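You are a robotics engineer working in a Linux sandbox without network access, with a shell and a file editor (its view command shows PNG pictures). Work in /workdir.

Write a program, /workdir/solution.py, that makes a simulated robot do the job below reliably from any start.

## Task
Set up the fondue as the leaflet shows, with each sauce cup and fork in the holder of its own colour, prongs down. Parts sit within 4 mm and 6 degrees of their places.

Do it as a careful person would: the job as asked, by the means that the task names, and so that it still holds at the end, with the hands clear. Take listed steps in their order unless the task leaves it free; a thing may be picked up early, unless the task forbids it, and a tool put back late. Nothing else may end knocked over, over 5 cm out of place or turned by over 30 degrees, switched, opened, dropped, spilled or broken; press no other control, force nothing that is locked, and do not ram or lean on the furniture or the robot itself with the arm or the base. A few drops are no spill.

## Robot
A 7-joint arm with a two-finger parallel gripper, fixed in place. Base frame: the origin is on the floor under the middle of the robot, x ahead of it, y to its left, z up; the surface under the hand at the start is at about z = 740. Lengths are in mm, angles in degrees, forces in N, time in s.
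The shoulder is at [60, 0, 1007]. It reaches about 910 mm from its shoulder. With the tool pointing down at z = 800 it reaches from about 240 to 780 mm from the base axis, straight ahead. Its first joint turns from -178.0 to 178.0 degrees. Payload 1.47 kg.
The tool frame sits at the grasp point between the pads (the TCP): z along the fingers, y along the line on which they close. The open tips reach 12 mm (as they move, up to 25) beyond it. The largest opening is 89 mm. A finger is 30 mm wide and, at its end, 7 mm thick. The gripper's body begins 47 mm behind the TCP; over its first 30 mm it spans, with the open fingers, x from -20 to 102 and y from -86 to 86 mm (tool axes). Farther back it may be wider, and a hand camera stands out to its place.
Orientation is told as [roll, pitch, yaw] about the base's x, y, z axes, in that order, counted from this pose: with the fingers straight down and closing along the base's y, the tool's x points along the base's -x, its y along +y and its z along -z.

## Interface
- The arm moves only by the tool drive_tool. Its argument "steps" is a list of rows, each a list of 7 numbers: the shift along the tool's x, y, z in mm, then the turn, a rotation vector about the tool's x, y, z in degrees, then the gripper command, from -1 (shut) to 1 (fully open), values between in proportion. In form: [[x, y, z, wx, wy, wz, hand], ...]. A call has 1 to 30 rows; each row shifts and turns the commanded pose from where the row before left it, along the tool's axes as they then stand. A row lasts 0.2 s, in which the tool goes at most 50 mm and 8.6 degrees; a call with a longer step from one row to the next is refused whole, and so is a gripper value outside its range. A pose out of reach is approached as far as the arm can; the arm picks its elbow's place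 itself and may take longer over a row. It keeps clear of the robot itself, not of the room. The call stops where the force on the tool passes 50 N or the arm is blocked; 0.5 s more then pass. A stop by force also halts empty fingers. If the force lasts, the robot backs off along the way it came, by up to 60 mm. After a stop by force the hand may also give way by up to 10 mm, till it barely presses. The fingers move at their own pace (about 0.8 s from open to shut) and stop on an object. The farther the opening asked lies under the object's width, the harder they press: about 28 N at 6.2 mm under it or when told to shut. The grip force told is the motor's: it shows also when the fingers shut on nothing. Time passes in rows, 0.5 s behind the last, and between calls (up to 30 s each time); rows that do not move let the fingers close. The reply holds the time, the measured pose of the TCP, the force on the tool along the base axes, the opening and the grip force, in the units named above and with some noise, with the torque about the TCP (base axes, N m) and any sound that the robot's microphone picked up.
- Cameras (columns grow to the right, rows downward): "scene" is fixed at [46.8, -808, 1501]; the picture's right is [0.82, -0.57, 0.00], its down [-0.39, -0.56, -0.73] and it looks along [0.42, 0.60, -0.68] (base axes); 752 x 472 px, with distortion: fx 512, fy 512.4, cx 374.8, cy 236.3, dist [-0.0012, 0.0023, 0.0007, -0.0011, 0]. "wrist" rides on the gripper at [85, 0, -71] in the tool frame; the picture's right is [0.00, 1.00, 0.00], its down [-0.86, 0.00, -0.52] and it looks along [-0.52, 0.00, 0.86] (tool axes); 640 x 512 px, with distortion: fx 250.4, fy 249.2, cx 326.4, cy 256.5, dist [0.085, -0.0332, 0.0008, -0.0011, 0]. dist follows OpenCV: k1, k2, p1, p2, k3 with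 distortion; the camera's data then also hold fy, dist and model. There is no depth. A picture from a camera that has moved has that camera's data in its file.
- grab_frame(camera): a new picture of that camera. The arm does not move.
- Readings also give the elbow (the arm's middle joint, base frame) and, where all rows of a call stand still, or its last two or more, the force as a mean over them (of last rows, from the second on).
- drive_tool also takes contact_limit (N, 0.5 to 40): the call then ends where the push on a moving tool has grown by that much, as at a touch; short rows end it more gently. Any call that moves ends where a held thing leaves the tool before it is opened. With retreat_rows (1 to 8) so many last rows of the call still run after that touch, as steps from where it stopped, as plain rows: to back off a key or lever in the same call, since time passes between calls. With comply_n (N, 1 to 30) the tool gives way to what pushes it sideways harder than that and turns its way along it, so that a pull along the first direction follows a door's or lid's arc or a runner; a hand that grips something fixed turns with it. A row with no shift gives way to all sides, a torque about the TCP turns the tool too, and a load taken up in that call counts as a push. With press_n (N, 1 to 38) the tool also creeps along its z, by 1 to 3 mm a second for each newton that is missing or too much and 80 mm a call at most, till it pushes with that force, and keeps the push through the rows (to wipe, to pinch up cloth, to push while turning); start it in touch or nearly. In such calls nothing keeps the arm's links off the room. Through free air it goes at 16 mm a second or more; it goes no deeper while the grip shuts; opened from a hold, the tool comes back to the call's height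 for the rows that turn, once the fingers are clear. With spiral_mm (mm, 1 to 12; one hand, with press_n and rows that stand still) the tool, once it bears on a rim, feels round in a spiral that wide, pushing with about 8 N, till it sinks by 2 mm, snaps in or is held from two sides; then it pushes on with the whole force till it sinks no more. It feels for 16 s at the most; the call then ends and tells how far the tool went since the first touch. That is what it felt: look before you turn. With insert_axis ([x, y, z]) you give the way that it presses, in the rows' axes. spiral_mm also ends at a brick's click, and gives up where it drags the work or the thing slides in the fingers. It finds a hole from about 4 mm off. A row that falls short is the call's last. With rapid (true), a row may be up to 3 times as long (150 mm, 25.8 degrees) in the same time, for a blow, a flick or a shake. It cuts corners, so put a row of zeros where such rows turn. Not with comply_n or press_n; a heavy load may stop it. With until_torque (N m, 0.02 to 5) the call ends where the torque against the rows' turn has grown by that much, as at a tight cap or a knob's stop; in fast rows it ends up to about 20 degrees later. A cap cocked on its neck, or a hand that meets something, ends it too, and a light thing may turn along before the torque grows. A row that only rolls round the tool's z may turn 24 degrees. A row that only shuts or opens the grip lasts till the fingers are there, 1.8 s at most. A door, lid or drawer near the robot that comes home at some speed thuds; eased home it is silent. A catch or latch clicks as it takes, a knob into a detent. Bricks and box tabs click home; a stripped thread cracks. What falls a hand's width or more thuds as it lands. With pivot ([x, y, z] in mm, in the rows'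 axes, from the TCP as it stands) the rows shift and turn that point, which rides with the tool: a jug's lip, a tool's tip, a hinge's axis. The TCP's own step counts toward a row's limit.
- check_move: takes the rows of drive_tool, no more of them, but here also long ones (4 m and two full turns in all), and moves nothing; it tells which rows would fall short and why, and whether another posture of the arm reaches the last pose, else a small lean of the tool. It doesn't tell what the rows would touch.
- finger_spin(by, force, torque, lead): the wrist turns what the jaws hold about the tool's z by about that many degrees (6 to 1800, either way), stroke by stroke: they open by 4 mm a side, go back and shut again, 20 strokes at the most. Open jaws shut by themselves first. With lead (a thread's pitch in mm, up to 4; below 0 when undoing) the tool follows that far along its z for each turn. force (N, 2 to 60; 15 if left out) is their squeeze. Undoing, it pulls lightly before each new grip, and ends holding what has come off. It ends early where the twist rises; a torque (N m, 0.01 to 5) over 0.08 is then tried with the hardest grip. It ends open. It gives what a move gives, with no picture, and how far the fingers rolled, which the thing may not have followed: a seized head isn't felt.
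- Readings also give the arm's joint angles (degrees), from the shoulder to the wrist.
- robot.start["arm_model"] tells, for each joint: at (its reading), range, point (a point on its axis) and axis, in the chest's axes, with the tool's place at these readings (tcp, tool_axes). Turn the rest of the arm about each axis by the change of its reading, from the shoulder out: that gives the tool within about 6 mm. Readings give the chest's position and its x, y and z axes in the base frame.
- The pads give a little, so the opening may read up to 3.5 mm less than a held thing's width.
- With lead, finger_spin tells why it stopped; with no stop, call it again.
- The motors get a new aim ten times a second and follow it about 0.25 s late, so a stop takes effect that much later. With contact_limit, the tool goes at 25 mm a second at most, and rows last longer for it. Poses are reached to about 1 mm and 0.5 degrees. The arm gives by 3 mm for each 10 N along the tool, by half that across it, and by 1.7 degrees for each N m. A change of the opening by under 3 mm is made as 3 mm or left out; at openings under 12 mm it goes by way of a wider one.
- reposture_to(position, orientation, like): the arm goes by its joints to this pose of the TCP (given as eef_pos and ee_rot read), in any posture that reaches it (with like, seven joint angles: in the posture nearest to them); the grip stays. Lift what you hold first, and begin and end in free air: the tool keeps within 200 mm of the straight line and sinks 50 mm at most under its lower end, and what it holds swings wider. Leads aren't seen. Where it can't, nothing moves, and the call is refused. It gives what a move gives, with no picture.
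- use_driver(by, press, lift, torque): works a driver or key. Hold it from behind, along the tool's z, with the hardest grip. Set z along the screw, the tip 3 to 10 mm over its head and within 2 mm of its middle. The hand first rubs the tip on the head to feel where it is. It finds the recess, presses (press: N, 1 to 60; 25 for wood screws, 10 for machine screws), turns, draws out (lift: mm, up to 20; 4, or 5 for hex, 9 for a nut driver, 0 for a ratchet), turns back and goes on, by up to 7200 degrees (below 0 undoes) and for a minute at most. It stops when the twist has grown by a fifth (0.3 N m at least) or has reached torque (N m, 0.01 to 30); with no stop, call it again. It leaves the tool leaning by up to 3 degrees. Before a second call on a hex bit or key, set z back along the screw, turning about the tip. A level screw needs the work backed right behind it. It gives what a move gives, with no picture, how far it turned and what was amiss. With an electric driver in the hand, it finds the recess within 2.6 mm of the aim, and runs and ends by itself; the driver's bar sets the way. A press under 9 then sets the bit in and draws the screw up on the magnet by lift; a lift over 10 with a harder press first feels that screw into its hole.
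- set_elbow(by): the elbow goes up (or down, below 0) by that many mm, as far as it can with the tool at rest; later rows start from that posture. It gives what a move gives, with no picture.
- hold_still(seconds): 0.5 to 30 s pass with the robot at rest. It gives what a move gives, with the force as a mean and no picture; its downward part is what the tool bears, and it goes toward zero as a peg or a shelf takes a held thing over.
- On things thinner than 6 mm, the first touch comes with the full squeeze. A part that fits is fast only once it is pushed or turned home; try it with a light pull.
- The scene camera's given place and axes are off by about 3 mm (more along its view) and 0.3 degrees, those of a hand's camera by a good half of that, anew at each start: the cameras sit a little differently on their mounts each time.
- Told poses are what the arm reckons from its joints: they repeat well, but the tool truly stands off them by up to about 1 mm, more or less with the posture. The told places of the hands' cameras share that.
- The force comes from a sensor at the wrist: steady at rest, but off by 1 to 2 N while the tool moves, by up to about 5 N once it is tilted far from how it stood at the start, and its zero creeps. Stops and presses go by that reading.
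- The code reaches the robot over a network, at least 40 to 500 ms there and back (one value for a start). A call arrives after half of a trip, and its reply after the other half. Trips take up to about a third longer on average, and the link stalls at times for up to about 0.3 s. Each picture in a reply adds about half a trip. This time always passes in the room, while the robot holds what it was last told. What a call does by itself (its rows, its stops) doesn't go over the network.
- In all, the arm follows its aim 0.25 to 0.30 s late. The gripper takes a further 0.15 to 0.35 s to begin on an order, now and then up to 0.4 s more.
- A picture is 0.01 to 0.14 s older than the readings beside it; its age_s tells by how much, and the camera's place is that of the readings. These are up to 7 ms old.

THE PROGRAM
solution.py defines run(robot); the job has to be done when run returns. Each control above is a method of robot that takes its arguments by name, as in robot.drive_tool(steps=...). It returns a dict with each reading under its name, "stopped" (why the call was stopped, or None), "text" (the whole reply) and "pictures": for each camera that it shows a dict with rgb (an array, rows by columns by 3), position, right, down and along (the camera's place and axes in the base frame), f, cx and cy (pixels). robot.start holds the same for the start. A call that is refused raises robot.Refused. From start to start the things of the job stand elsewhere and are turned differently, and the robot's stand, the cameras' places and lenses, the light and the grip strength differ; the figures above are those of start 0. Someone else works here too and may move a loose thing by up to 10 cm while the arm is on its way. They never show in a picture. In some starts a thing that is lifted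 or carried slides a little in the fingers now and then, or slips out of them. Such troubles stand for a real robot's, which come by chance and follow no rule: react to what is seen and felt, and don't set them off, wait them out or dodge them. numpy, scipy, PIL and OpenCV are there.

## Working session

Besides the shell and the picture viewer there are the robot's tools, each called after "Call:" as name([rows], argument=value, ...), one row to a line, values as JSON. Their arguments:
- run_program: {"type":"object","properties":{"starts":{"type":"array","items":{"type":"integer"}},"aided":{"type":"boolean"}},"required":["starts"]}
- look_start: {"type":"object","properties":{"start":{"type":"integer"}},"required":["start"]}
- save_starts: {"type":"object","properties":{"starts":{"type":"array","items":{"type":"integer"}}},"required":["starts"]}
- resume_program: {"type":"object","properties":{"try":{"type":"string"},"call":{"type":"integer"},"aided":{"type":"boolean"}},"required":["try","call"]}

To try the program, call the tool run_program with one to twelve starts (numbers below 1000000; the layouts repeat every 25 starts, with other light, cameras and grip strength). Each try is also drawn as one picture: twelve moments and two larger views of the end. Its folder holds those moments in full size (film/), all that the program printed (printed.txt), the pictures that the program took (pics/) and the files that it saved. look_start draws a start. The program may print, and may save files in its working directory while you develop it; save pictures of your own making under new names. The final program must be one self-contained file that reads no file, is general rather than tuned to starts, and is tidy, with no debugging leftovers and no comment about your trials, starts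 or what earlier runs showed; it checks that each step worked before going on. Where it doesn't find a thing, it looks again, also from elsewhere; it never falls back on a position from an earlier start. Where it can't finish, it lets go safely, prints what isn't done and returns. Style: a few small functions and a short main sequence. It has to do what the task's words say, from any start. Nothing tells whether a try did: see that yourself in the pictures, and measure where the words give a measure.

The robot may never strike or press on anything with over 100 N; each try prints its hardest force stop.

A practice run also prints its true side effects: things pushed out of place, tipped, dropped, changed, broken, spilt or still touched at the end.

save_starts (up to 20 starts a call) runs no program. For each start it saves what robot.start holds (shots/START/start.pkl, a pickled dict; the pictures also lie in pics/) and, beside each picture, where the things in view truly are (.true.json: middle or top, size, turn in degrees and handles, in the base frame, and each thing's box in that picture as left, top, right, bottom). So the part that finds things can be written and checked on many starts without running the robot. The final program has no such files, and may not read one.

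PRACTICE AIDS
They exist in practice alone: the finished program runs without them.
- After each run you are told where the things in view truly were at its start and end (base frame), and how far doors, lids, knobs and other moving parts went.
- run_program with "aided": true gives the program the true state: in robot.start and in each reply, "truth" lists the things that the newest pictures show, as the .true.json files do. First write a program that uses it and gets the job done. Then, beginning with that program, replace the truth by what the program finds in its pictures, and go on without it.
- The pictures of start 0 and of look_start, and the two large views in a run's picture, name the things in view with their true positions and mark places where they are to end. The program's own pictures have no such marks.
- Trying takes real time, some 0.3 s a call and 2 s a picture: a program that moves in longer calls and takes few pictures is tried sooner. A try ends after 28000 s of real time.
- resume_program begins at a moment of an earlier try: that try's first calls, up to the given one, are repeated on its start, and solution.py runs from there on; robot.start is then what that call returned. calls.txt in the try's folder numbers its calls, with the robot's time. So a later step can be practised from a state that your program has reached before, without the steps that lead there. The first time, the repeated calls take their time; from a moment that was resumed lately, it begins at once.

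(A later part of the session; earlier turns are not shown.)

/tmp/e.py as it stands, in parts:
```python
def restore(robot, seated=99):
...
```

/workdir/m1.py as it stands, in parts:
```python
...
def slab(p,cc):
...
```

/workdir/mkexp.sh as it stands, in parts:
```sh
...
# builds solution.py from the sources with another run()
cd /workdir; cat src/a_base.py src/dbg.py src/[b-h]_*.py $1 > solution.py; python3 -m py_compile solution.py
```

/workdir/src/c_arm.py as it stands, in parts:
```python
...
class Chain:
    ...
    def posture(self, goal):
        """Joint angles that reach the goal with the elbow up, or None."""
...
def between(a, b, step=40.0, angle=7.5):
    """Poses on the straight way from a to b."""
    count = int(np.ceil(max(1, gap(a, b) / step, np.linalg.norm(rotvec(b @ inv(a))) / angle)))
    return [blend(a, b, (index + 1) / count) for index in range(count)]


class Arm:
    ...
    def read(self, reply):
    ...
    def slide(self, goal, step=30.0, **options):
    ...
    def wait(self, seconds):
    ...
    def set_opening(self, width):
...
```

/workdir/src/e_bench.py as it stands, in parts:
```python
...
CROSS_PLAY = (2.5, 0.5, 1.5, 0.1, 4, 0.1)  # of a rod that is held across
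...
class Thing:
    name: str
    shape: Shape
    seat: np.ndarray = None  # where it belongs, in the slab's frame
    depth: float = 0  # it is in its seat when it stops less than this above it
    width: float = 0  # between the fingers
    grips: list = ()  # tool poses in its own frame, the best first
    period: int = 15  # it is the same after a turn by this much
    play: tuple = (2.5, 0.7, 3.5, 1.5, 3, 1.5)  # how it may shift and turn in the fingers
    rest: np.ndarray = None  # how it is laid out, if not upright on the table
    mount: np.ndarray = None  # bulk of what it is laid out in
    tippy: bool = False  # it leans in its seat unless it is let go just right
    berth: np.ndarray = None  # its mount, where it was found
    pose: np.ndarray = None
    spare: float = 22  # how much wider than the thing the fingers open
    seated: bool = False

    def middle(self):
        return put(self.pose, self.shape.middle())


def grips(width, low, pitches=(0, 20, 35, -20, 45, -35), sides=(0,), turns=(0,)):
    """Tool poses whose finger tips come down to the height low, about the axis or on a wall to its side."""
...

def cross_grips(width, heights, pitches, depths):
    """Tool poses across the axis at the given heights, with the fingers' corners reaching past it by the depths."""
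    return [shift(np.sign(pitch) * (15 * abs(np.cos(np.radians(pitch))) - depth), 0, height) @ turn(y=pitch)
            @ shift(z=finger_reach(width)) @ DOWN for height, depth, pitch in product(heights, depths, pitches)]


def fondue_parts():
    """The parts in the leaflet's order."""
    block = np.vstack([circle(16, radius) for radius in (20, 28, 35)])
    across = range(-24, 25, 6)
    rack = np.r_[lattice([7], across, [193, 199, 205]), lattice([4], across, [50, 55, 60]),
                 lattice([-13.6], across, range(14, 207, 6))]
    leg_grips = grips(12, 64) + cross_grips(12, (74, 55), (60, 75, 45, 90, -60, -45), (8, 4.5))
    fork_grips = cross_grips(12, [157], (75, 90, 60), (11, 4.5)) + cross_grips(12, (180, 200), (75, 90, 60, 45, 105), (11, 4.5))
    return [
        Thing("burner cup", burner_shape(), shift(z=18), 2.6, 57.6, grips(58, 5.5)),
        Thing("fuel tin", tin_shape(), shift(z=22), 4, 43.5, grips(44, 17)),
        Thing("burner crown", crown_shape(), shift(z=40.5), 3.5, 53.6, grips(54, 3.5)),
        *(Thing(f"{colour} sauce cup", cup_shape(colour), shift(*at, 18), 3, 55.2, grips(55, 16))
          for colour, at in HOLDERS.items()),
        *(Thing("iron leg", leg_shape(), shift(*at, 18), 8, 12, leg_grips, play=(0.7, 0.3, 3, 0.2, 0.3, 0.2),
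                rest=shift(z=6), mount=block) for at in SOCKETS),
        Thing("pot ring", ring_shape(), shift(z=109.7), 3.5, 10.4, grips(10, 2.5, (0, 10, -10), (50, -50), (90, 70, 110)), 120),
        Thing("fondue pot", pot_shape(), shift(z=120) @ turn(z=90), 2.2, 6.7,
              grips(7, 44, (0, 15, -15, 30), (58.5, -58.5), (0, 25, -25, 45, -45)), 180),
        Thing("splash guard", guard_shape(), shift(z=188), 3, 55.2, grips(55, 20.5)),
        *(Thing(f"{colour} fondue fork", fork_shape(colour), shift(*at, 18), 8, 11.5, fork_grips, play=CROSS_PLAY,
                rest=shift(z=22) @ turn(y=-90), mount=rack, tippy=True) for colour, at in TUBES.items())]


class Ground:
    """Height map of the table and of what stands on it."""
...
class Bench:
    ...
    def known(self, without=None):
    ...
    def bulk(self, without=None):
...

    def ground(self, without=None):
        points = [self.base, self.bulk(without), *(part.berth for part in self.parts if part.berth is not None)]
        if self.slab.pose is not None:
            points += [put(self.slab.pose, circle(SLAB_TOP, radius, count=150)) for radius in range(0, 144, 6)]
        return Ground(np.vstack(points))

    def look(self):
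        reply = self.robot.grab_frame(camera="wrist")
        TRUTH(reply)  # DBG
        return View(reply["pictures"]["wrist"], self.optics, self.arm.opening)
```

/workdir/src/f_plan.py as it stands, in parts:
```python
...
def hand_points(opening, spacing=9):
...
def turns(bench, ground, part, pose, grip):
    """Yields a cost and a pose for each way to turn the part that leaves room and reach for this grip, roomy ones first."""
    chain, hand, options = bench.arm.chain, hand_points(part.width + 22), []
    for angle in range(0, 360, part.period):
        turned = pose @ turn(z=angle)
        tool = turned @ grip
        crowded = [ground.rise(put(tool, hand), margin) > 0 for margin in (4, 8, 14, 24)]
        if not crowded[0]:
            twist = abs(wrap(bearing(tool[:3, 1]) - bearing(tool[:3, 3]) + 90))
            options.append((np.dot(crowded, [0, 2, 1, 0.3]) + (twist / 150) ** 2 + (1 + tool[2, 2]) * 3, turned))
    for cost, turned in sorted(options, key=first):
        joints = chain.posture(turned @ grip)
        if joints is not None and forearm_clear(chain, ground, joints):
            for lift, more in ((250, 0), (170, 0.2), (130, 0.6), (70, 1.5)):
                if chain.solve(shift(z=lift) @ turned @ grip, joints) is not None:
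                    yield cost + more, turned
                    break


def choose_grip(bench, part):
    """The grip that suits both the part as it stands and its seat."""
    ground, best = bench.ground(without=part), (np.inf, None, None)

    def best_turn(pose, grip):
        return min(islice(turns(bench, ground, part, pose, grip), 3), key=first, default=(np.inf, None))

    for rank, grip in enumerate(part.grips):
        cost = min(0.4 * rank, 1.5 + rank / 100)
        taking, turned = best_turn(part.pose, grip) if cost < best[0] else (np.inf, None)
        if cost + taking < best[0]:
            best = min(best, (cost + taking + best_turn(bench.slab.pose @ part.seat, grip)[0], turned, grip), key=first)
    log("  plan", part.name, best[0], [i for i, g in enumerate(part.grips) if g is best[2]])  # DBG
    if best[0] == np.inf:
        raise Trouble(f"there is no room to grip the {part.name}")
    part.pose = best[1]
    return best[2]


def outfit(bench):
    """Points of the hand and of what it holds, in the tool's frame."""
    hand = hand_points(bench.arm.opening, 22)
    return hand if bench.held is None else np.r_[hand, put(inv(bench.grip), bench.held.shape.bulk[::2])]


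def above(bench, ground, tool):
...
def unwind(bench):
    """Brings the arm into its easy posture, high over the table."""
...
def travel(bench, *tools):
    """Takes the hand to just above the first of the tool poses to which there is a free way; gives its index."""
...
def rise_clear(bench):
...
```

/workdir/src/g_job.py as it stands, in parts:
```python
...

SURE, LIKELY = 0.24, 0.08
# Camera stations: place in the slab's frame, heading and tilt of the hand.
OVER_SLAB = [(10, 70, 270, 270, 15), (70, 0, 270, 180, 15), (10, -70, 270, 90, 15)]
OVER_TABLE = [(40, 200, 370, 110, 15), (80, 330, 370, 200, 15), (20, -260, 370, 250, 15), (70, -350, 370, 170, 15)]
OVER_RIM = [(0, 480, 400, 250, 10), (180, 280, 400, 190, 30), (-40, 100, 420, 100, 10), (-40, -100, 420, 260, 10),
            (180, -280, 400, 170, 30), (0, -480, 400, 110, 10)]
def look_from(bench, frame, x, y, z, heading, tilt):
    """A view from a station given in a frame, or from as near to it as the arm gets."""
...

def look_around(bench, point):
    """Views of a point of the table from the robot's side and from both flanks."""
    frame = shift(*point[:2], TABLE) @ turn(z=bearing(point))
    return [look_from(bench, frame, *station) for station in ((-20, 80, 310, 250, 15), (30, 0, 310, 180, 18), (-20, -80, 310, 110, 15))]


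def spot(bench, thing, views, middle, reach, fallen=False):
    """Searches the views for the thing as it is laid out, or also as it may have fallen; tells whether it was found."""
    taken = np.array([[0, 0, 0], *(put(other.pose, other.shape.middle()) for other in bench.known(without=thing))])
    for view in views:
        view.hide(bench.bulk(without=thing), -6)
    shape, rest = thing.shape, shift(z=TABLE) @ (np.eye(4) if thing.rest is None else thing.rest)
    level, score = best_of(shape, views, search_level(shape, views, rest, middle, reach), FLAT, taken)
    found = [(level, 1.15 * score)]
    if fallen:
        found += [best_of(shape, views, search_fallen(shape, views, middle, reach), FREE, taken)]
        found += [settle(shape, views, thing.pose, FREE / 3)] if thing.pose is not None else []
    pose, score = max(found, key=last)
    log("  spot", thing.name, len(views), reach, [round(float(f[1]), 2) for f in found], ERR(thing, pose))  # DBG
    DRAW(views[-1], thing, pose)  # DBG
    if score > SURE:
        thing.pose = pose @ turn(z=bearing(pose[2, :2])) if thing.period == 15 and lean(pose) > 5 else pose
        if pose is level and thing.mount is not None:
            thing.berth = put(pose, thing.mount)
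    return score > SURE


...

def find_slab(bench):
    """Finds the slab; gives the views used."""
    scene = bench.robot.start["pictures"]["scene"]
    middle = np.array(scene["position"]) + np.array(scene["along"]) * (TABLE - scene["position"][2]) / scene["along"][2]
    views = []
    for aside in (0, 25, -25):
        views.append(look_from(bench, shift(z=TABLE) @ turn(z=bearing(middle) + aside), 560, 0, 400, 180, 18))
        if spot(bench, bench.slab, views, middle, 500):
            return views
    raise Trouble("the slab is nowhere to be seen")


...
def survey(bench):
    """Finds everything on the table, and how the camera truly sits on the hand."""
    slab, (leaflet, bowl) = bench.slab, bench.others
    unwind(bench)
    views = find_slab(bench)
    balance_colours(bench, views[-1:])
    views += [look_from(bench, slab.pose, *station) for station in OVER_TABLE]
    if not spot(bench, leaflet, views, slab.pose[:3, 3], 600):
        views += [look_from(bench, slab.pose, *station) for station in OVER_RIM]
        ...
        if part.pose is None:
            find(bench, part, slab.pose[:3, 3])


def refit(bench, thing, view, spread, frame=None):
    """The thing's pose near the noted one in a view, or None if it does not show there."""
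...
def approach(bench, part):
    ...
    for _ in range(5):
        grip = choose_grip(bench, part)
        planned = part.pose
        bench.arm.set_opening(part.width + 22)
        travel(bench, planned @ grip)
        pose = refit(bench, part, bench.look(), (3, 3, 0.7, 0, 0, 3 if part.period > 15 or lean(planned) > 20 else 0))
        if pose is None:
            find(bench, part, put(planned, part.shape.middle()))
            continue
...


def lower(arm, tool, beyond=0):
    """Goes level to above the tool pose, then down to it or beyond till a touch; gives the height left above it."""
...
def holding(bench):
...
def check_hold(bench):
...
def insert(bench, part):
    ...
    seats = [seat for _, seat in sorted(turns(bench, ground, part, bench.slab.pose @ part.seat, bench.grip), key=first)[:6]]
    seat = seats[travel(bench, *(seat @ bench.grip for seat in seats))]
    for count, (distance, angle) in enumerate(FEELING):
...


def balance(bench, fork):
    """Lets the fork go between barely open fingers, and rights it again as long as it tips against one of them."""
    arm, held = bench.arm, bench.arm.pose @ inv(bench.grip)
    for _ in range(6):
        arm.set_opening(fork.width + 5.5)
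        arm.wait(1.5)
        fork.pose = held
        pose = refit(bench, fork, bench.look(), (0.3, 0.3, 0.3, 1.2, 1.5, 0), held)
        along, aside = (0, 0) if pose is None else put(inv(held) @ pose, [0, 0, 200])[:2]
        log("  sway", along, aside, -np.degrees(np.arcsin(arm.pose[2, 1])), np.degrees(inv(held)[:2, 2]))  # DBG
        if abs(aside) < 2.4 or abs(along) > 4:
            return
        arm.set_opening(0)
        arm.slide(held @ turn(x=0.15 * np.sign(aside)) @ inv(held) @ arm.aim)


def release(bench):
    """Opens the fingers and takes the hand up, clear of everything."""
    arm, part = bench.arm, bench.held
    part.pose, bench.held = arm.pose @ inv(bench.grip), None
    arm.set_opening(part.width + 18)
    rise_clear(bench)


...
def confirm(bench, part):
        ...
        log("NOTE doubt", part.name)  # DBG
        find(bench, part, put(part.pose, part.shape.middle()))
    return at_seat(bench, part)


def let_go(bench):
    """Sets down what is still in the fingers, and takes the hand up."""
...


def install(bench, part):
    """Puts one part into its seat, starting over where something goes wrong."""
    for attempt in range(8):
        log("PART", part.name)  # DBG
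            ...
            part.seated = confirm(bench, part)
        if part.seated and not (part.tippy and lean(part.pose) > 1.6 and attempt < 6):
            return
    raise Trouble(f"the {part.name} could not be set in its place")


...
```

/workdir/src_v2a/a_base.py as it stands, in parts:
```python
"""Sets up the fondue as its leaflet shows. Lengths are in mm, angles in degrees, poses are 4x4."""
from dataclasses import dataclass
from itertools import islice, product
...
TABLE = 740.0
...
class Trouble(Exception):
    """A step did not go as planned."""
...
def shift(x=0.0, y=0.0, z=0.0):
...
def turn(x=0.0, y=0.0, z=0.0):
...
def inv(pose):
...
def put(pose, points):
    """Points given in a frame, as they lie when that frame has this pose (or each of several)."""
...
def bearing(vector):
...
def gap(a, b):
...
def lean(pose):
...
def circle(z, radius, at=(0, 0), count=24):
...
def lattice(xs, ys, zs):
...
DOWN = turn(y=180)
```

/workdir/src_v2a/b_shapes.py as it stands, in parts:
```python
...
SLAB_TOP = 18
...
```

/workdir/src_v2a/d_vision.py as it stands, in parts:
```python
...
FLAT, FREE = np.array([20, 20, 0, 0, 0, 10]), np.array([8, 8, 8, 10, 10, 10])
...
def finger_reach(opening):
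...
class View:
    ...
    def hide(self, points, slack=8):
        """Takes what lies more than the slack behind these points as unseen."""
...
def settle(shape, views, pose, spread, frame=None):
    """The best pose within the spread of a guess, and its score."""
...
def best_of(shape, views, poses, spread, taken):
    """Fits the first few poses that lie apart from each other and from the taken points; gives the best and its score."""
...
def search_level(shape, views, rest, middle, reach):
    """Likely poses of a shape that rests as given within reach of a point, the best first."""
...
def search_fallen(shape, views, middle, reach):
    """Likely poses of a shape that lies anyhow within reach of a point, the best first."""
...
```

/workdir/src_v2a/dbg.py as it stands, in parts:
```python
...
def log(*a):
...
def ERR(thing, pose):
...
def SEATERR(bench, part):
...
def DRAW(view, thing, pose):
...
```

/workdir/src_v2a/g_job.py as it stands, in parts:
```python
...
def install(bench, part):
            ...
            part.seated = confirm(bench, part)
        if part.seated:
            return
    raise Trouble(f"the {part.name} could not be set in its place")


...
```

```bash
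cd /workdir && grep -n "PART green" runs/034_start212/log.txt | head -4; awk '/PART green/{n++} n==2||n==3' runs/034_start212/log.txt | grep -v "off \|predict" | tr -s ' ' | cut -c1-170 | head -75
```

```text
122:PART green fondue fork
163:PART green fondue fork
198:PART green fondue fork
248:PART green fondue fork
PART green fondue fork
 plan green fondue fork 3.39 [9]
 read 625.0 [ 630.4 -95.1 1013. ] [-0.2, 0.2, 0.0] 33.1 [-71. 95. 97. 72. -8. 88. -84.] 
 route 18 top 1025.83 [ 611.3 -83.3 1025.8] [617. -7.8 200.9 2.2 45.5]
 read 629.5 [ 611.9 -83.7 1025.8] [-0.1, -0.2, 0.0] 33.1 [-114. 25. 104. 134. -20. 11. -14.] 
 look 17
 refit green fondue fork 0.13 moved [ 0.5 -2.9 0.2] [-0. 0. 0.] err [ 0.1 -10.4 0.7] tilt 2.3/4
 read 630.9 [ 611.7 -86.2 1026. ] [0.1, -0.1, -0.2] 33.1 [-114. 26. 104. 134. -20. 11. -14.] 
 read 634.5 [611.2 -86.7 955.6] [-0.4, -0.3, 0.2] 33.1 [-98. 23. 84. 138. -20. -1. -17.] 
 read 636.0 [611.2 -86.5 955.7] [-0.2, 0.1, 0.0] 0.0 [-98. 23. 84. 138. -20. -1. -17.] 
TROUBLE the green fondue fork is not in the fingers
 read 637.6 [611.2 -86.5 955.7] [-0.1, 0.1, 0.3] 28.8 [-98. 23. 84. 138. -20. -1. -17.] 
 read 639.0 [ 611. -86.1 1026.5] [0.2, 0.1, -0.2] 28.8 [-115. 25. 104. 134. -21. 11. -14.] 
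 read 640.8 [ 611.2 -86.1 1026.5] [-0.2, -0.2, 0.1] 88.8 [-115. 25. 104. 134. -21. 11. -14.] 
 route 13 top 1026.4 [ 590.9 -60.6 1013.4] [594. -5.9 248.1 0. 15. ]
 read 644.3 [ 591.5 -60.3 1013.1] [-0.4, 0.0, 0.0] 88.8 [-81. 36. 88. 102. -25. 70. -52.] 
 look 18
 route 15 top 1013.4 [ 600.6 -81.2 1005.8] [606.1 -7.7 180. 0. 18. ]
 read 648.5 [ 600.3 -81.2 1005.7] [-0.2, 0.0, 0.2] 88.8 [-92. 9. 86. 115. -12. 47. 8.] 
 look 19
 route 15 top 1013.44 [ 586.1 -98.9 1013.4] [594.3 -9.6 111.9 0. 15. ]
 read 652.6 [ 586.7 -98.2 1013.8] [-0.4, 0.2, 0.0] 88.8 [-61. 15. 62. 101. -30. 71. 88.] 
 look 20
 spot green fondue fork 3 170 [0.06, 0.47, 0.33] 
PART green fondue fork
 plan green fondue fork 3.21 [9]
 read 657.2 [ 586.4 -98.7 1013.5] [-0.3, -0.1, -0.2] 34.1 [-61. 15. 62. 101. -30. 71. 88.] 
 route 20 top 1024.2 [ 627.9 -84.7 1024.2] [633.6 -7.7 202.3 -0.7 40.5]
 read 662.1 [ 627.8 -84.4 1023.9] [-0.4, -0.3, -0.1] 34.1 [-53. -2. 41. 124. 43. 28. -59.] 
 look 21
 refit green fondue fork 0.27 moved [ 0.7 2.6 -0.1] [ 0. -0. -0.] err [ 0.3 1.5 -1.3] tilt 4.5/4
 read 663.5 [ 628. -82.1 1023.8] [-0.3, -0.4, -0.1] 34.1 [-52. -2. 41. 124. 43. 28. -59.] 
 read 667.1 [628.4 -83.1 955.1] [-0.3, -0.1, 0.0] 34.1 [-50. 5. 42. 128. 49. 17. -68.] 
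 read 668.6 [628.3 -83.4 955.2] [-0.1, -0.1, 0.2] 12.0 [-50. 5. 42. 128. 49. 17. -68.] 
 route 13 top 1043.21 [ 613.5 -82.1 1042.4] [619. -7.6 185.4 -0.1 44.9]
 read 672.2 [ 613. -82.5 1043.7] [0.1, 0.0, -0.1] 12.0 [-56. -12. 48. 131. 44. 15. -42.] 
 look 22
 refit green fondue fork 0.13 moved [-1.2 0.4 0.6] [ 0.1 0.5 -0. ] err [-0.7 1.7 -0.5] tilt 0.5/0
 refit slab 0.01 moved [0.3 0.8 0. ] [0. 0. 0.1] err [0.4 0.7 0. ] tilt 0.0/0
 read 674.1 [ 612.9 -82. 1043.2] [-0.2, 0.0, 0.0] 12.0 [-55. -12. 48. 132. 45. 14. -42.] 
 read 676.6 [ 613.3 -81.9 1023.6] [-0.1, -0.1, -0.3] 12.0 [-54. -9. 48. 133. 46. 10. -43.] stopped in row 9: the force on the tool changed by as much as was aske 
 feel green fondue fork 0 True 68.88
 read 677.6 [ 613.3 -82.3 1030.7] [-0.3, -0.3, -0.3] 12.0 [-54. -10. 48. 133. 45. 11. -43.] 
 look 23
 refit green fondue fork 0.18 moved [16.1 -2. 2.4] [-0.2 -4.4 -0.1] err [ 7.2 -0.1 1.6] tilt 4.5/0
 refit green fondue fork 0.19 moved [13.5 -1.4 3.8] [-0.2 -4.1 -0.1] err [13. -1.1 4.5] tilt 8.5/0
 refit green fondue fork 0.19 moved [ 0.1 -0. 0. ] [-0. -0. 0.] err [13.1 -1.1 4.6] tilt 8.6/0
 refit slab 0.02 moved [0.7 1. 0.3] [0. 0. 0.2] err [0.8 1. 0.3] tilt 0.0/0
 read 680.0 [ 613.4 -80.7 1031.2] [-0.4, 0.0, -0.2] 12.0 [-62. -10. 52. 128. 29. 24. -28.] 
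 read 686.3 [613.6 -80.2 954.8] [0.3, -0.1, 1.0] 12.0 [-62. 2. 54. 135. 17. 8. -22.] stopped in row 28: the force on the tool changed by as much as was ask 
 feel green fondue fork 1 True 1.28
 read 687.7 [613.5 -80.3 954.6] [-0.4, -0.2, 0.1] 16.3 [-62. 2. 54. 135. 17. 8. -22.] 
 read 689.9 [613.6 -80.3 954.7] [-0.4, -0.1, -0.1] 16.3 [-62. 2. 54. 135. 17. 8. -22.] 
 look 24
NOTE moved burner crown [511.0, -43.0, 789.0] [508.0, -43.0, 789.0]
 refit green fondue fork 0.13 moved [ 0.1 0.2 -0.1] [0.6 0.2 0. ] err [ 10. 23.7 108.2] tilt 0.7/98
 sway -0.85 1.91 0.16 [-0.2 -0.1]
 read 691.7 [613.6 -80.3 954.7] [-0.3, -0.2, 0.1] 29.5 [-62. 2. 54. 135. 17. 8. -22.] 
 read 693.1 [ 613. -79.9 1027. ] [0.0, 0.0, -0.2] 29.5 [-60. -9. 51. 128. 28. 23. -28.] 
 look 25
 refit green fondue fork 0.27 moved [-0.3 -4.5 0.2] [-2. -0.5 -0.5] err [ 8. 23.9 108.3] tilt 2.0/98
 confirm green fondue fork [ 2. -4.1 1.4] 2.04 TRUE [ -7.4 -24.4 -107. ] tilt 98 yaw -111
```

```bash
cd /workdir && python3 drops.py 024 | cut -c1-260; grep -h "refit slab" runs/02[23]*/log.txt | awk '{print $3}' | sort -n | awk '{a[NR]=$1} END{for(i=1;i<=10;i++) printf "%s ", a[int(NR*i/10)]; print NR}'
```

```text
== runs/024_start214

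burner cup 7/19 z808: S3[.72/.62/-.02] e0 t0.0/0 p1.42[0] f-0 C p1.53[2]
fuel tin 9/28 z805: S3[.7/.66/-.0] e1 t0.0/0 p0.2[0] f0 C p0.3[0]
burner crown 3/19 z786: S3[.68/.62/-.01] e0 t0.0/0 p0.3[0] f0 C p0.2[0]
yellow sauce c 1/31 z800: S3[.55/.49/.0] e1 t0.0/0 p0.2[0] f1 C p0.02[0]
blue sauce cup 20/34 z872: S3[.27/.5/-.0] e1 t8.0/8 p0.05[0] f0 C p0.0[0]
red sauce cup 2/25 z835: S3[.72/.64/.07] e0 t0.0/0 p0.0[0] f1 C p0.03[0]
green sauce cu 16/21 z822: S3[.26/.24/.03] e9 t0.0/39 p0.38[0] S3[.28/.27/.22] e9 t0.0/39 p0.4[0] S3[.27/.37/.23] e0 t38.7/39 p0.68[1] f1 C p0.25[0] NOTE unwin
iron leg 5/20 z873: S3[.52/.59/-.0] e2 t0.2/0 p0.2[0] f-1 C p0.62[1]
iron leg 28/31 z896: S3[.12/.33/.04] e1 t89.7/90 p4.19[28] NOTE unwin !TROUBLE there is no fr S3[.1/.35/.38] e1 t90.2/90 p4.2[28] S3[.1/.27/.37] e1 t90.0/90 S3[.09/.14/.39] e1 t90.0/90 S3[.09/.12/.39] e1 t89.8/90 S3[.1/.16/.4] e1 t89.6/90 LOST iron  p0.58[1]
iron leg 15/21 z894: S3[.16/.23/.12] e0 t87.6/90 S7[.22/.2/.12] e359 t0.0/90 S13[.16/.29/.06] e318 t86.8/90 LOST iron  p0.3[1]
pot ring 19/38 z788: S3[.6/.54/-.01] e0 t0.0/0 p0.16[0] f-1 C NOTE doubt S3[.13/.31/.06] e4 t42.4/43 p0.93[0] f-3 C S3[.11/.32/.05] e4 t43.0/43 p0.95[0] f-1 C S3[.11/.29/.06] e4 t43.1/43 f-3 C S3[.11/.29/.06] e4 t42.7/43 f-2 C S3[.1/.3/.06] e5 t43.5/44 LOST po
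fondue pot 10/22 z918: S3[.07/.07/.0] e31 t162.2/43 S7[.12/.11/.01] e434 t0.0/43 S13[.13/.15/.0] e372 t64.8/43 LOST fondu p0.58[1]
splash guard 28/30 z990: S3[.05/.21/.03] e253 t151.8/48 S7[.21/.19/.02] e342 t0.0/48 S13[.18/.19/.02] e331 t51.4/48 LOST splas p4.06[2]
blue fondue fo 4/40 z819: S3[.68/.6/-.0] e1 t90.0/90 p4.06[2] f1 C p3.8[0]
yellow fondue  15/36 z816: S3[.46/.61/.12] e1 t81.5/82 p2.72[14] f5 C pinf[] !is no room to grip the S3[.6/.55/.55] S3[.64/.56/.56] S3[.64/.56/.55] S3[.62/.55/.55] LOST red f p4.29[3]
green fondue f 33/46 z909: S3[.46/.55/.08] p4.48[5] f71 f72 f71 f72 f72 f72 f71 f1 C NOTE doubt S3[.07/.43/.38]
== runs/024_start215

burner cup 13/18 z831: S3[.22/.46/-.01] e1 t6.3/6 p0.84[1] f-0 C p0.0[0] NOTE unwin
fuel tin 12/23 z822: S3[.72/.64/.0] e0 t0.0/0 p0.22[0] f1 C p0.6[0]
burner crown 10/17 z842: S3[.27/.7/.01] e0 t5.6/6 p0.62[0] f1 C p0.0[0]
yellow sauce c 12/27 z834: S3[.7/.62/.09] e0 t0.0/0 p1.54[0] f0 C p0.58[1]
blue sauce cup 11/37 z831: S3[.25/.53/-.02] e0 t40.7/41 p1.05[2] f2 C p0.0[0]
red sauce cup 16/27 z854: S3[.66/.57/-.01] e0 t0.0/0 p0.0[0] f0 C p0.04[0]
green sauce cu 4/24 z822: S3[.71/.63/.0] e0 t0.0/0 p0.04[0] f1 C p0.38[0]
iron leg 10/24 z884: S3[.62/.56/.03] e6 t0.0/0 p0.0[0] f2 C p0.9[1]
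iron leg 22/33 z909: S3[.16/.53/.01] e1 t89.2/90 p3.08[17] f-0 C p0.58[1]
iron leg 11/21 z872: S3[.17/.52/.04] e1 t77.7/78 pinf[] !there is no room to gr S3[.13/.52/.52] e1 t77.9/78 S3[.13/.52/.51] e1 t77.8/78 S3[.12/.52/.52] e1 t77.8/78 S3[.12/.53/.52] e1 t77.6/78 S3[.12/.51/.51] e1 t77.7/78 LOST iron  p0.24[0]
pot ring 15/34 z851: S3[.37/.41/.02] e2 t174.7/6 pinf[] !there is no room to gr S3[.38/.4/.4] e2 t176.1/6 S3[.4/.44/.42] e0 t5.6/6 p0.11[0] f-1 C NOTE doubt S3[.07/.08/.08] e72 t160.8/50 S7[.15/.12/.06] e320 t0.0/50 S13[.18/.06/.08] e304 t0.0/50 LOST pot r p0.
fondue pot 20/24 z955: S3[.16/.48/.0] e0 t20.5/21 p1.43[26] f23 f24 f24 f24 f25 f24 f25 f24 f24 f25 f24 f25 f24 f24 f24 f24 f24 !the fondue pot does no S3[.05/.09/.01] e8 t13.3/19 S7[.12/.2/.01] e0 t19.2/19 S13[.13/.3/.01] e0 t19.0/19 S3[.18/.46/.46] e0 t19.1/
splash guard 32/35 z1022: S3[.15/.24/.01] e32 t8.8/131 S7[.18/.23/.0] e267 t167.0/131 S13[.19/.19/.0] e267 t0.0/131 LOST splas p4.04[0]
blue fondue fo 10/41 z816: S3[.52/.6/.0] e1 t95.8/96 pinf[] !is no room to grip the S3[.57/.62/.6] e1 t95.8/96 S3[.56/.61/.59] e1 t95.3/96 S3[.58/.62/.6] e1 t95.4/96 S3[.57/.61/.58] e0 t95.7/96 LOST blue  p4.15[0]
yellow fondue  26/40 z887: S3[.43/.64/-.02] e1 t89.8/90 p6.49[23] f71 f71 f1 C p3.52[3]
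red fondue for 14/44 z857: S3[.45/.58/.02] pinf[] !is no room to grip the S3[.48/.62/.6] S3[.44/.62/.61] S3[.44/.61/.61] S3[.46/.6/.6] S3[.46/.61/.61] LOST red f S3[.7/.61/.61] S3[.71/.62/.62] S3[.73/.63/.63] S3[.69/.61/.61] LOST green
0.04 0.08 0.1 0.12 0.13 0.16 0.17 0.2 0.27 0.36 115
```

```bash
cd /workdir && python3 - <<'EOF'
def sub(f,a,b):
    s=open(f).read(); assert s.count(a)==1,(f,a,s.count(a)); open(f,'w').write(s.replace(a,b))
def cut(f,a,b,new):
    s=open(f).read(); i=s.index(a); j=s.index(b,i); open(f,'w').write(s[:i]+new+s[j:])
E,F,G,C='src/e_bench.py','src/f_plan.py','src/g_job.py','src/c_arm.py'
sub(E,"from" if 0 else """    grips: list = ()  # tool poses in its own frame, the best first
""","""    grips: list = ()  # tool poses in its own frame, the best first
    rescue: list = ()  # more of them, for when it has fallen
""")
sub(E,"""    period: int = 15  # it is the same after a turn by this much
""","""    period: int = 15  # it is the same after a turn by this much
    reversible: bool = False  # and upside down
""")
sub(E,"""    seated: bool = False
""","""    tried: tuple = ()  # tool poses by which it was to be taken
    seated: bool = False
""")
cut(E,"    leg_grips =","    return [","""    leg_rescue = cross_grips((74, 55, 30), (60, 75, 45, 90, -60, -45, -90, 115, -115), (8, 4.5, 2.5))
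    fork_rescue = cross_grips((157, 180, 200, 143), (75, 90, 60, 105, -75, -90), (11, 4.5, 2.5))
""")
sub(E,"""8, 12, leg_grips, play=""","""8, 12, grips(12, 64), leg_rescue, play=""")
sub(E,"""(90, 70, 110)), 120),""","""(90, 70, 110)),
              grips(10, 2.5, (0, 25, -25, 40, -40), (50, -50), (90, 60, 120)), period=120, reversible=True),""")
sub(E,"""(0, 25, -25, 45, -45)), 180),""","""(0, 25, -25, 45, -45)),
              grips(7, 55, (0, 25, -25, 45, -45), (58.5, -58.5), (0, 30, -30, 60, -60, 90)), period=180),""")
sub(E,"""8, 11.5, fork_grips, play=CROSS_PLAY,
                rest=""","""8, 11.5, cross_grips([157], (75, 90), [11]),
                fork_rescue, play=CROSS_PLAY, rest=""")
cut(E,"def cross_grips","def fondue_parts",'''def cross_grips(heights, pitches, depths):
    """Tool poses across a rod at the given heights, with the fingers' corners reaching past its axis by the depths."""
    return [shift(np.sign(pitch) * (15 * abs(np.cos(np.radians(pitch))) - depth), 0, height) @ turn(y=pitch)
            @ shift(z=finger_reach(12)) @ DOWN for height, depth, pitch in product(heights, depths, pitches)]


''')
cut(E,"    def ground(self","    def look(",'''    def obstacles(self, without=None):
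        points = [self.base, self.bulk(without), *(part.berth for part in self.parts if part.berth is not None)]
        if self.slab.pose is not None:
            points += [put(self.slab.pose, circle(SLAB_TOP, radius, count=150)) for radius in range(0, 144, 6)]
        return np.vstack(points)

    def ground(self, without=None):
        return Ground(self.obstacles(without))

''')
sub(F,"hand_points(part.width + 22), []","hand_points(part.width + part.spare), []")
cut(F,"def choose_grip","def outfit",'''def choose_grip(bench, part):
    """The untried grip that best suits both the part as it stands and its seat, or else the part alone."""
    ground, best = bench.ground(without=part), (np.inf,)
    ranked = [*((min(0.4 * rank, 1.5), grip) for rank, grip in enumerate(part.grips)),
              *((6 + rank / 40, grip) for rank, grip in enumerate(part.rescue))]

    def best_turn(pose, grip, otherwise):
        options = ((cost, turned) for cost, turned in turns(bench, ground, part, pose, grip)
                   if not any(np.allclose(turned @ grip, tool, atol=[[0.15, 0.15, 0.15, 6]]) for tool in part.tried))
        return min(islice(options, 3), key=first, default=(otherwise, None))

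    for (part.spare, tight), (cost, grip) in product(((22, 0), (10, 4)), ranked):
        taking, turned = best_turn(part.pose, grip, np.inf) if cost + tight < best[0] else (np.inf, None)
        if cost + tight + taking < best[0]:
            placing = best_turn(bench.slab.pose @ part.seat, grip, 20)[0]
            best = min(best, (cost + tight + taking + placing, turned, part.spare, grip), key=first)
    if best[0] == np.inf:
        raise Trouble(f"there is no room to grip the {part.name}")
    _, part.pose, part.spare, grip = best
    log("  plan", part.name, best[0], [i for i, g in enumerate([*part.grips, *part.rescue]) if g is grip] + [part.spare] * (part.spare < 22))  # DBG
    part.tried += (part.pose @ grip,)
    return grip


''')
cut(G,"SURE, LIKELY","# Camera stations","PLAIN, SURE, LIKELY = 0.33, 0.24, 0.08  # scores of a sighting\n")
cut(G,"def spot(","def find_slab",'''def locate(bench, thing, views, middle, reach, fallen=False):
    """The best pose and its score for the thing as it is laid out, or also as it may have fallen."""
    taken = np.array([[0, 0, 0], *(other.middle() for other in bench.known(without=thing))])
    for view in views:
        view.hide(bench.bulk(without=thing), -6)
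    shape, rest = thing.shape, shift(z=TABLE) @ (np.eye(4) if thing.rest is None else thing.rest)
    level, score = best_of(shape, views, search_level(shape, views, rest, middle, reach), FLAT, taken)
    found = [(level, 1.15 * score)]
    if fallen:
        found += [best_of(shape, views, search_fallen(shape, views, middle, reach), FREE, taken)]
        found += [settle(shape, views, thing.pose, FREE / 3)] if thing.pose is not None else []
    pose, score = max(found, key=last)
    if thing.reversible and lean(pose) > 90:
        pose = pose @ shift(*2 * shape.middle()) @ turn(x=180)
    log("  spot", thing.name, len(views), reach, [round(float(f[1]), 2) for f in found], ERR(thing, pose))  # DBG
    DRAW(views[-1], thing, pose)  # DBG
    return pose @ turn(z=bearing(pose[2, :2])) if thing.period == 15 and lean(pose) > 5 else pose, score


def spot(bench, thing, views, middle, reach):
    """Searches the views for the thing as it is laid out; tells whether it was found."""
    pose, score = locate(bench, thing, views, middle, reach)
    if score > SURE:
        thing.pose, thing.berth = pose, None if thing.mount is None else put(pose, thing.mount)
    return score > SURE


def find(bench, part):
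    """Looks for the part around where it was, then all over the table. A doubtful sighting gets a closer look."""
    bench.arm.set_opening(89)
    middle = bench.slab.middle() if part.pose is None else part.middle()
    views, found = look_around(bench, middle), []
    for stations, reach in (([], 170), (OVER_TABLE, 800), (OVER_RIM, 800)):
        views += [look_from(bench, bench.slab.pose, *station) for station in stations]
        pose, score = locate(bench, part, views, middle, reach, fallen=True)
        if stations or score < PLAIN:
            near = put(pose, part.shape.middle())
            pose, score = locate(bench, part, look_around(bench, near, 250), near, 80, fallen=True)
        found.append((pose, score))
        if score > SURE:
            break
    pose, score = max(found, key=last)
    if score < 2 * LIKELY:
        raise Trouble(f"the {part.name} is nowhere to be seen")
    part.pose = pose


''')
cut(G,"def look_around","def locate",'''def look_around(bench, point, height=290):
    """Views of a point from the robot's side and from both flanks."""
    frame = shift(*point[:2], min(point[2], TABLE + 120) + height) @ turn(z=bearing(point))
    return [look_from(bench, frame, *station) for station in ((-20, 80, 0, 250, 15), (30, 0, 0, 180, 18), (-20, -80, 0, 110, 15))]


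''')
sub(G,"find(bench, part, slab.pose[:3, 3])","find(bench, part)")
sub(G,"""        grip = choose_grip(bench, part)
        planned = part.pose
        bench.arm.set_opening(part.width + 22)
""","""        if abs(bench.arm.joints[2]) > 80:
            unwind(bench)
        grip = choose_grip(bench, part)
        planned = part.pose
        bench.arm.set_opening(part.width + part.spare)
""")
sub(G,"find(bench, part, put(planned, part.shape.middle()))","find(bench, part)")
sub(G,"""    seat = seats[travel(""","""    if not seats:
        raise Trouble(f"the {part.name} has to be laid down and taken anew")
    seat = seats[travel(""")
cut(G,"def balance(bench, fork)","def release",'''def balance(bench, fork):
    """Lets the fork go between barely open fingers, and takes and rights it again as long as it tips."""
    arm, tool = bench.arm, bench.arm.aim
    foot = tool @ inv(bench.grip)
    for _ in range(15):
        arm.set_opening(fork.width + 5.5)
        arm.wait(1.5)
        fork.pose = foot
        pose = refit(bench, fork, bench.look(), (0.3, 0.3, 0.3, 1.2, 2, 0), foot)
        along, aside = (0, 0) if pose is None else put(inv(foot) @ pose, [0, 0, 200])[:2]
        log("  sway", along, aside, -np.degrees(np.arcsin(arm.pose[2, 1])), np.degrees(inv(foot)[:2, 2]))  # DBG
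        if abs(along) < 4.5 and abs(aside) < 2.4:
            return
        arm.slide(foot @ turn(y=np.degrees(along / 200)) @ bench.grip, 3)
        arm.set_opening(0)
        check_hold(bench)
        foot = foot @ turn(0.15 * np.sign(aside) * (abs(along) < 4.5), -0.25 * np.sign(along) * (abs(along) > 2))
        arm.slide(foot @ bench.grip, 3)


''')
sub(G,"arm.set_opening(part.width + 18)","arm.set_opening(part.width + part.spare - 4)")
sub(G,"""        find(bench, part, put(part.pose, part.shape.middle()))
    return at_seat""","""        with suppress(Trouble):
            find(bench, part)
    return at_seat""")
cut(G,"def let_go","def install",'''def set_aside(bench):
    """Takes the held part down onto a free piece of the table: upright, or lying if it is held across."""
    part, crowd = bench.held, bench.obstacles(without=bench.held)[:, :2]
    spots = put(bench.slab.pose, lattice(range(-90, 91, 30), range(-420, 421, 30), [0]))
    spots = sorted(spots, key=lambda at: gap(shift(*at), bench.arm.aim) / 20 - min(np.hypot(*(crowd - at[:2]).T).min(), 150))
    rest = turn(z=-bearing(-bench.grip[:3, 2]))
    if part.rest is not None and abs(bench.grip[2, 2]) < 0.75:
        rest = shift(z=6) @ turn(y=-90) @ shift(*-part.shape.middle()) @ rest
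    tools = [shift(*at) @ turn(z=bearing(at) + angle) @ rest @ bench.grip for at in spots[:3] for angle in (0, 180, 90, 270)]
    tools = [tool for tool in tools if bench.arm.chain.posture(tool) is not None]
    lower(bench.arm, tools[travel(bench, *tools)], 8)


def let_go(bench):
    """Sets down what is still in the fingers, and takes the hand up."""
    try:
        if holding(bench):
            set_aside(bench)
    except (Trouble, bench.robot.Refused):
        if holding(bench):
            bench.arm.slide(shift(z=TABLE - bench.arm.aim[2, 3]) @ bench.arm.aim, 4, contact_limit=4)
    if bench.held is not None:
        release(bench)
    rise_clear(bench)


''')
sub(G,"""            find(bench, part, put(part.pose, part.shape.middle()))
            part.seated""","""            find(bench, part)
            part.seated""")
sub(G,"""        if part.seated and not (part.tippy and lean(part.pose) > 1.6 and attempt < 6):
""","""        if part.seated:
""")
sub(G,"for attempt in range(8):","for _ in range(8):")
sub('src/a_base.py',"from dataclasses","from contextlib import suppress\nfrom dataclasses")
EOF
cat > exp_bal.py <<'EOF'


def run(robot):
    bench = restore(robot, 13)
    for _ in range(3):
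        for fork in bench.parts[-4:]: fork.tried = (); install(bench, fork)
        look_from(bench, bench.slab.pose, 0, 0, 420, 180, 18)
        for part in bench.parts[-4:]: log("END", part.name, SEATERR(bench, part))
EOF
cat restore.py exp_bal.py > /tmp/e.py; ./mkexp.sh /tmp/e.py
```

```text
(no output)
```

Call:
resume_program(try="023_start212", call=201, aided=true)

```text
start 212: the program ran to its end; ended at 1155 s after 343 calls; force stops 0; side effects: none; picture: runs/035_start212/film.png
truly, at the start (base frame, mm): soapstone fondue slab middle [511.0, -44.0, 784.0], turned -92.0 degrees; burner cup middle [614.0, 163.0, 749.0], turned -81.0 degrees; fuel tin middle [730.0, 272.0, 756.0], turned 57.0 degrees; burner crown middle [570.0, 332.0, 748.0], turned 92.0 degrees; iron leg middle [670.0, -304.0, 798.0], turned -96.0 degrees; iron leg middle [665.0, -354.0, 798.0], turned -96.0 degrees; iron leg middle [660.0, -404.0, 798.0], turned -96.0 degrees; pot ring middle [406.0, 425.0, 748.0], turned -45.0 degrees; fondue pot middle [416.0, 227.0, 777.0], turned 2.0 degrees; splash guard middle [669.0, 456.0, 756.0], turned 100.0 degrees; green sauce cup middle [356.0, -248.0, 758.0], turned -91.0 degrees; red sauce cup middle [348.0, -323.0, 758.0], turned -90.0 degrees; blue sauce cup middle [315.0, -401.0, 758.0], turned -33.0 degrees; yellow sauce cup middle [368.0, -569.0, 758.0], turned -172.0 degrees; blue fondue fork middle [439.0, -381.0, 762.0], turned 7.0 degrees; yellow fondue fork middle [480.0, -375.0, 762.0], turned 7.0 degrees
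truly, at the end (base frame, mm): soapstone fondue slab middle [511.0, -44.0, 784.0], turned -92.0 degrees; burner cup middle [511.0, -44.0, 767.0], turned -95.0 degrees; burner crown middle [511.0, -43.0, 789.0], turned 64.0 degrees; iron leg middle [481.0, 14.0, 810.0], turned -25.0 degrees; iron leg middle [576.0, -46.0, 810.0], turned -13.0 degrees; pot ring middle [522.0, -44.0, 857.0], turned -92.0 degrees; fondue pot middle [510.0, -44.0, 896.0], turned -92.0 degrees; splash guard middle [511.0, -45.0, 944.0], turned 67.0 degrees; green sauce cup middle [587.0, -125.0, 776.0], turned -50.0 degrees; red sauce cup middle [435.0, 38.0, 776.0], turned -26.0 degrees; blue sauce cup middle [593.0, 32.0, 776.0], turned 8.0 degrees; yellow sauce cup middle [430.0, -119.0, 776.0], turned -127.0 degrees; blue fondue fork middle [634.0, -19.0, 868.0], turned -77.0 degrees; yellow fondue fork middle [486.0, -167.0, 868.0], turned 71.0 degrees; red fondue fork middle [499.0, 79.0, 868.0], turned -122.0 degrees; green fondue fork middle [632.0, -81.0, 868.0], turned 73.0 degrees
red fondue fork: the red fondue fork is not in the fingers
```

```bash
cd /workdir && python3 bal.py $(ls runs | tail -1 | cut -c1-3)
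```

```text
runs/035_start212
blu !NOTE unwind [-132.4 27.8 131.2 134.5 -27.7 47. 16. g[0] (8,0.8 r0.0) (13,0.4 r-0.0) (4,2.9 r0.1) (-6,-3.0 r0.0) (-7,-2.6 r-0.1) (-7,-2.7 r-0.3) (-8,2.7 r-0.1) (-9,1.9 r-0.2) (1,-0.1 r-0.1) => 0.5 [-0. 0.5 -0. ] tilt 0
yel g[0] (2,1.0 r-0.4) => 0.3 [ 0.8 -0.8 -0. ] tilt 0
red g[0] (1,1.5 r-0.1) => 0.5 [-0.3 -0.8 -0. ] tilt 0
gre g[1] (-10,-2.8 r-0.0) (1,-0.5 r0.0) => 0.7 [-0.4 0.6 -0. ] tilt 0
END blue fondue fork [-0. 0.5 -0. ] tilt 0 yaw -76
END yellow fondue fork [ 0.8 0.2 -0. ] tilt 0 yaw 73
END red fondue fork [-0.3 -0.8 -0. ] tilt 0 yaw -45
END green fondue fork [-0.4 0.6 -0. ] tilt 0 yaw 75
blu !NOTE unwind [-145.6 37.8 148.5 134. -24. 62.6 15.7 g[0] (3,1.2 r-0.3) => 0.4 [-2. 0.5 -0. ] tilt 0
yel g[0] (-2,2.2 r0.1) => 4.7 [ 6.8 1.2 -0. ] tilt 3
red !NOTE unwind [ 90.7 -55.7 -119.9 87.6 -151.1 -72.1  g[0] (5,0.9 r-0.2) (9,-3.1 r-0.2) (-3,-2.4 r-0.3) => 2.5 [ 3.7 -1.8 -0. ] tilt 2
gre g[0] !NOTE unwind [-34.6 -29.8 70.1 141.8 -60. 55.5 122. (-1,-3.5 r-0.3) (4,-1.4 r-0.1) => 1.5 [ 0.6 -0.4 -0. ] tilt 1
END blue fondue fork [-2. 0.5 -0. ] tilt 0 yaw -75
END yellow fondue fork [ 6.8 1.2 -0. ] tilt 3 yaw 88
END red fondue fork [ 4.7 2.2 -0. ] tilt 3 yaw -32
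END green fondue fork [ 0.6 -0.4 -0. ] tilt 1 yaw 75
blu g[0] (-2,-2.5 r-0.3) (-3,0.0 r-0.3) => 1.8 [-0. -2.5 -0. ] tilt 2
yel !NOTE unwind [-115.6 -61.8 109.4 80.4 -17.7 81.6 10 g[0] !NOTE moved green fondue fork [632.0, -82.0, 868.0] (2,-0.0 r-0.7) => 0.4 [ 1.8 0.2 -0. ] tilt 1
red !NOTE unwind [ 39.2 -37.6 -82.1 135.8 48.7 53.4 -11 g[0] !NOTE unwind [-57.6 -34.1 90.1 128.2 -43.1 66. 115. g[0] f (2,2.4 r-1.1) (0,0.0 r-1.2) => 0.6 [ 21.7 93.2 -122. ] tilt 90 !NOTE doubt red fondue fork
red g[8] (3,-3.2 r0.0) !TROUBLE the red fondue fork is not in the fingers
gre g[0] (0,0.4 r-0.2) => 0.2 [ 0.6 0.6 -0. ] tilt 0
END blue fondue fork [-0. -2.5 -0. ] tilt 2 yaw -75
END yellow fondue fork [ 1.8 0.2 -0. ] tilt 1 yaw 73
END red fondue fork [ 4.7 -1.8 -0. ] tilt 3 yaw -120
END green fondue fork [ 0.6 0.6 -0. ] tilt 0 yaw 75
```

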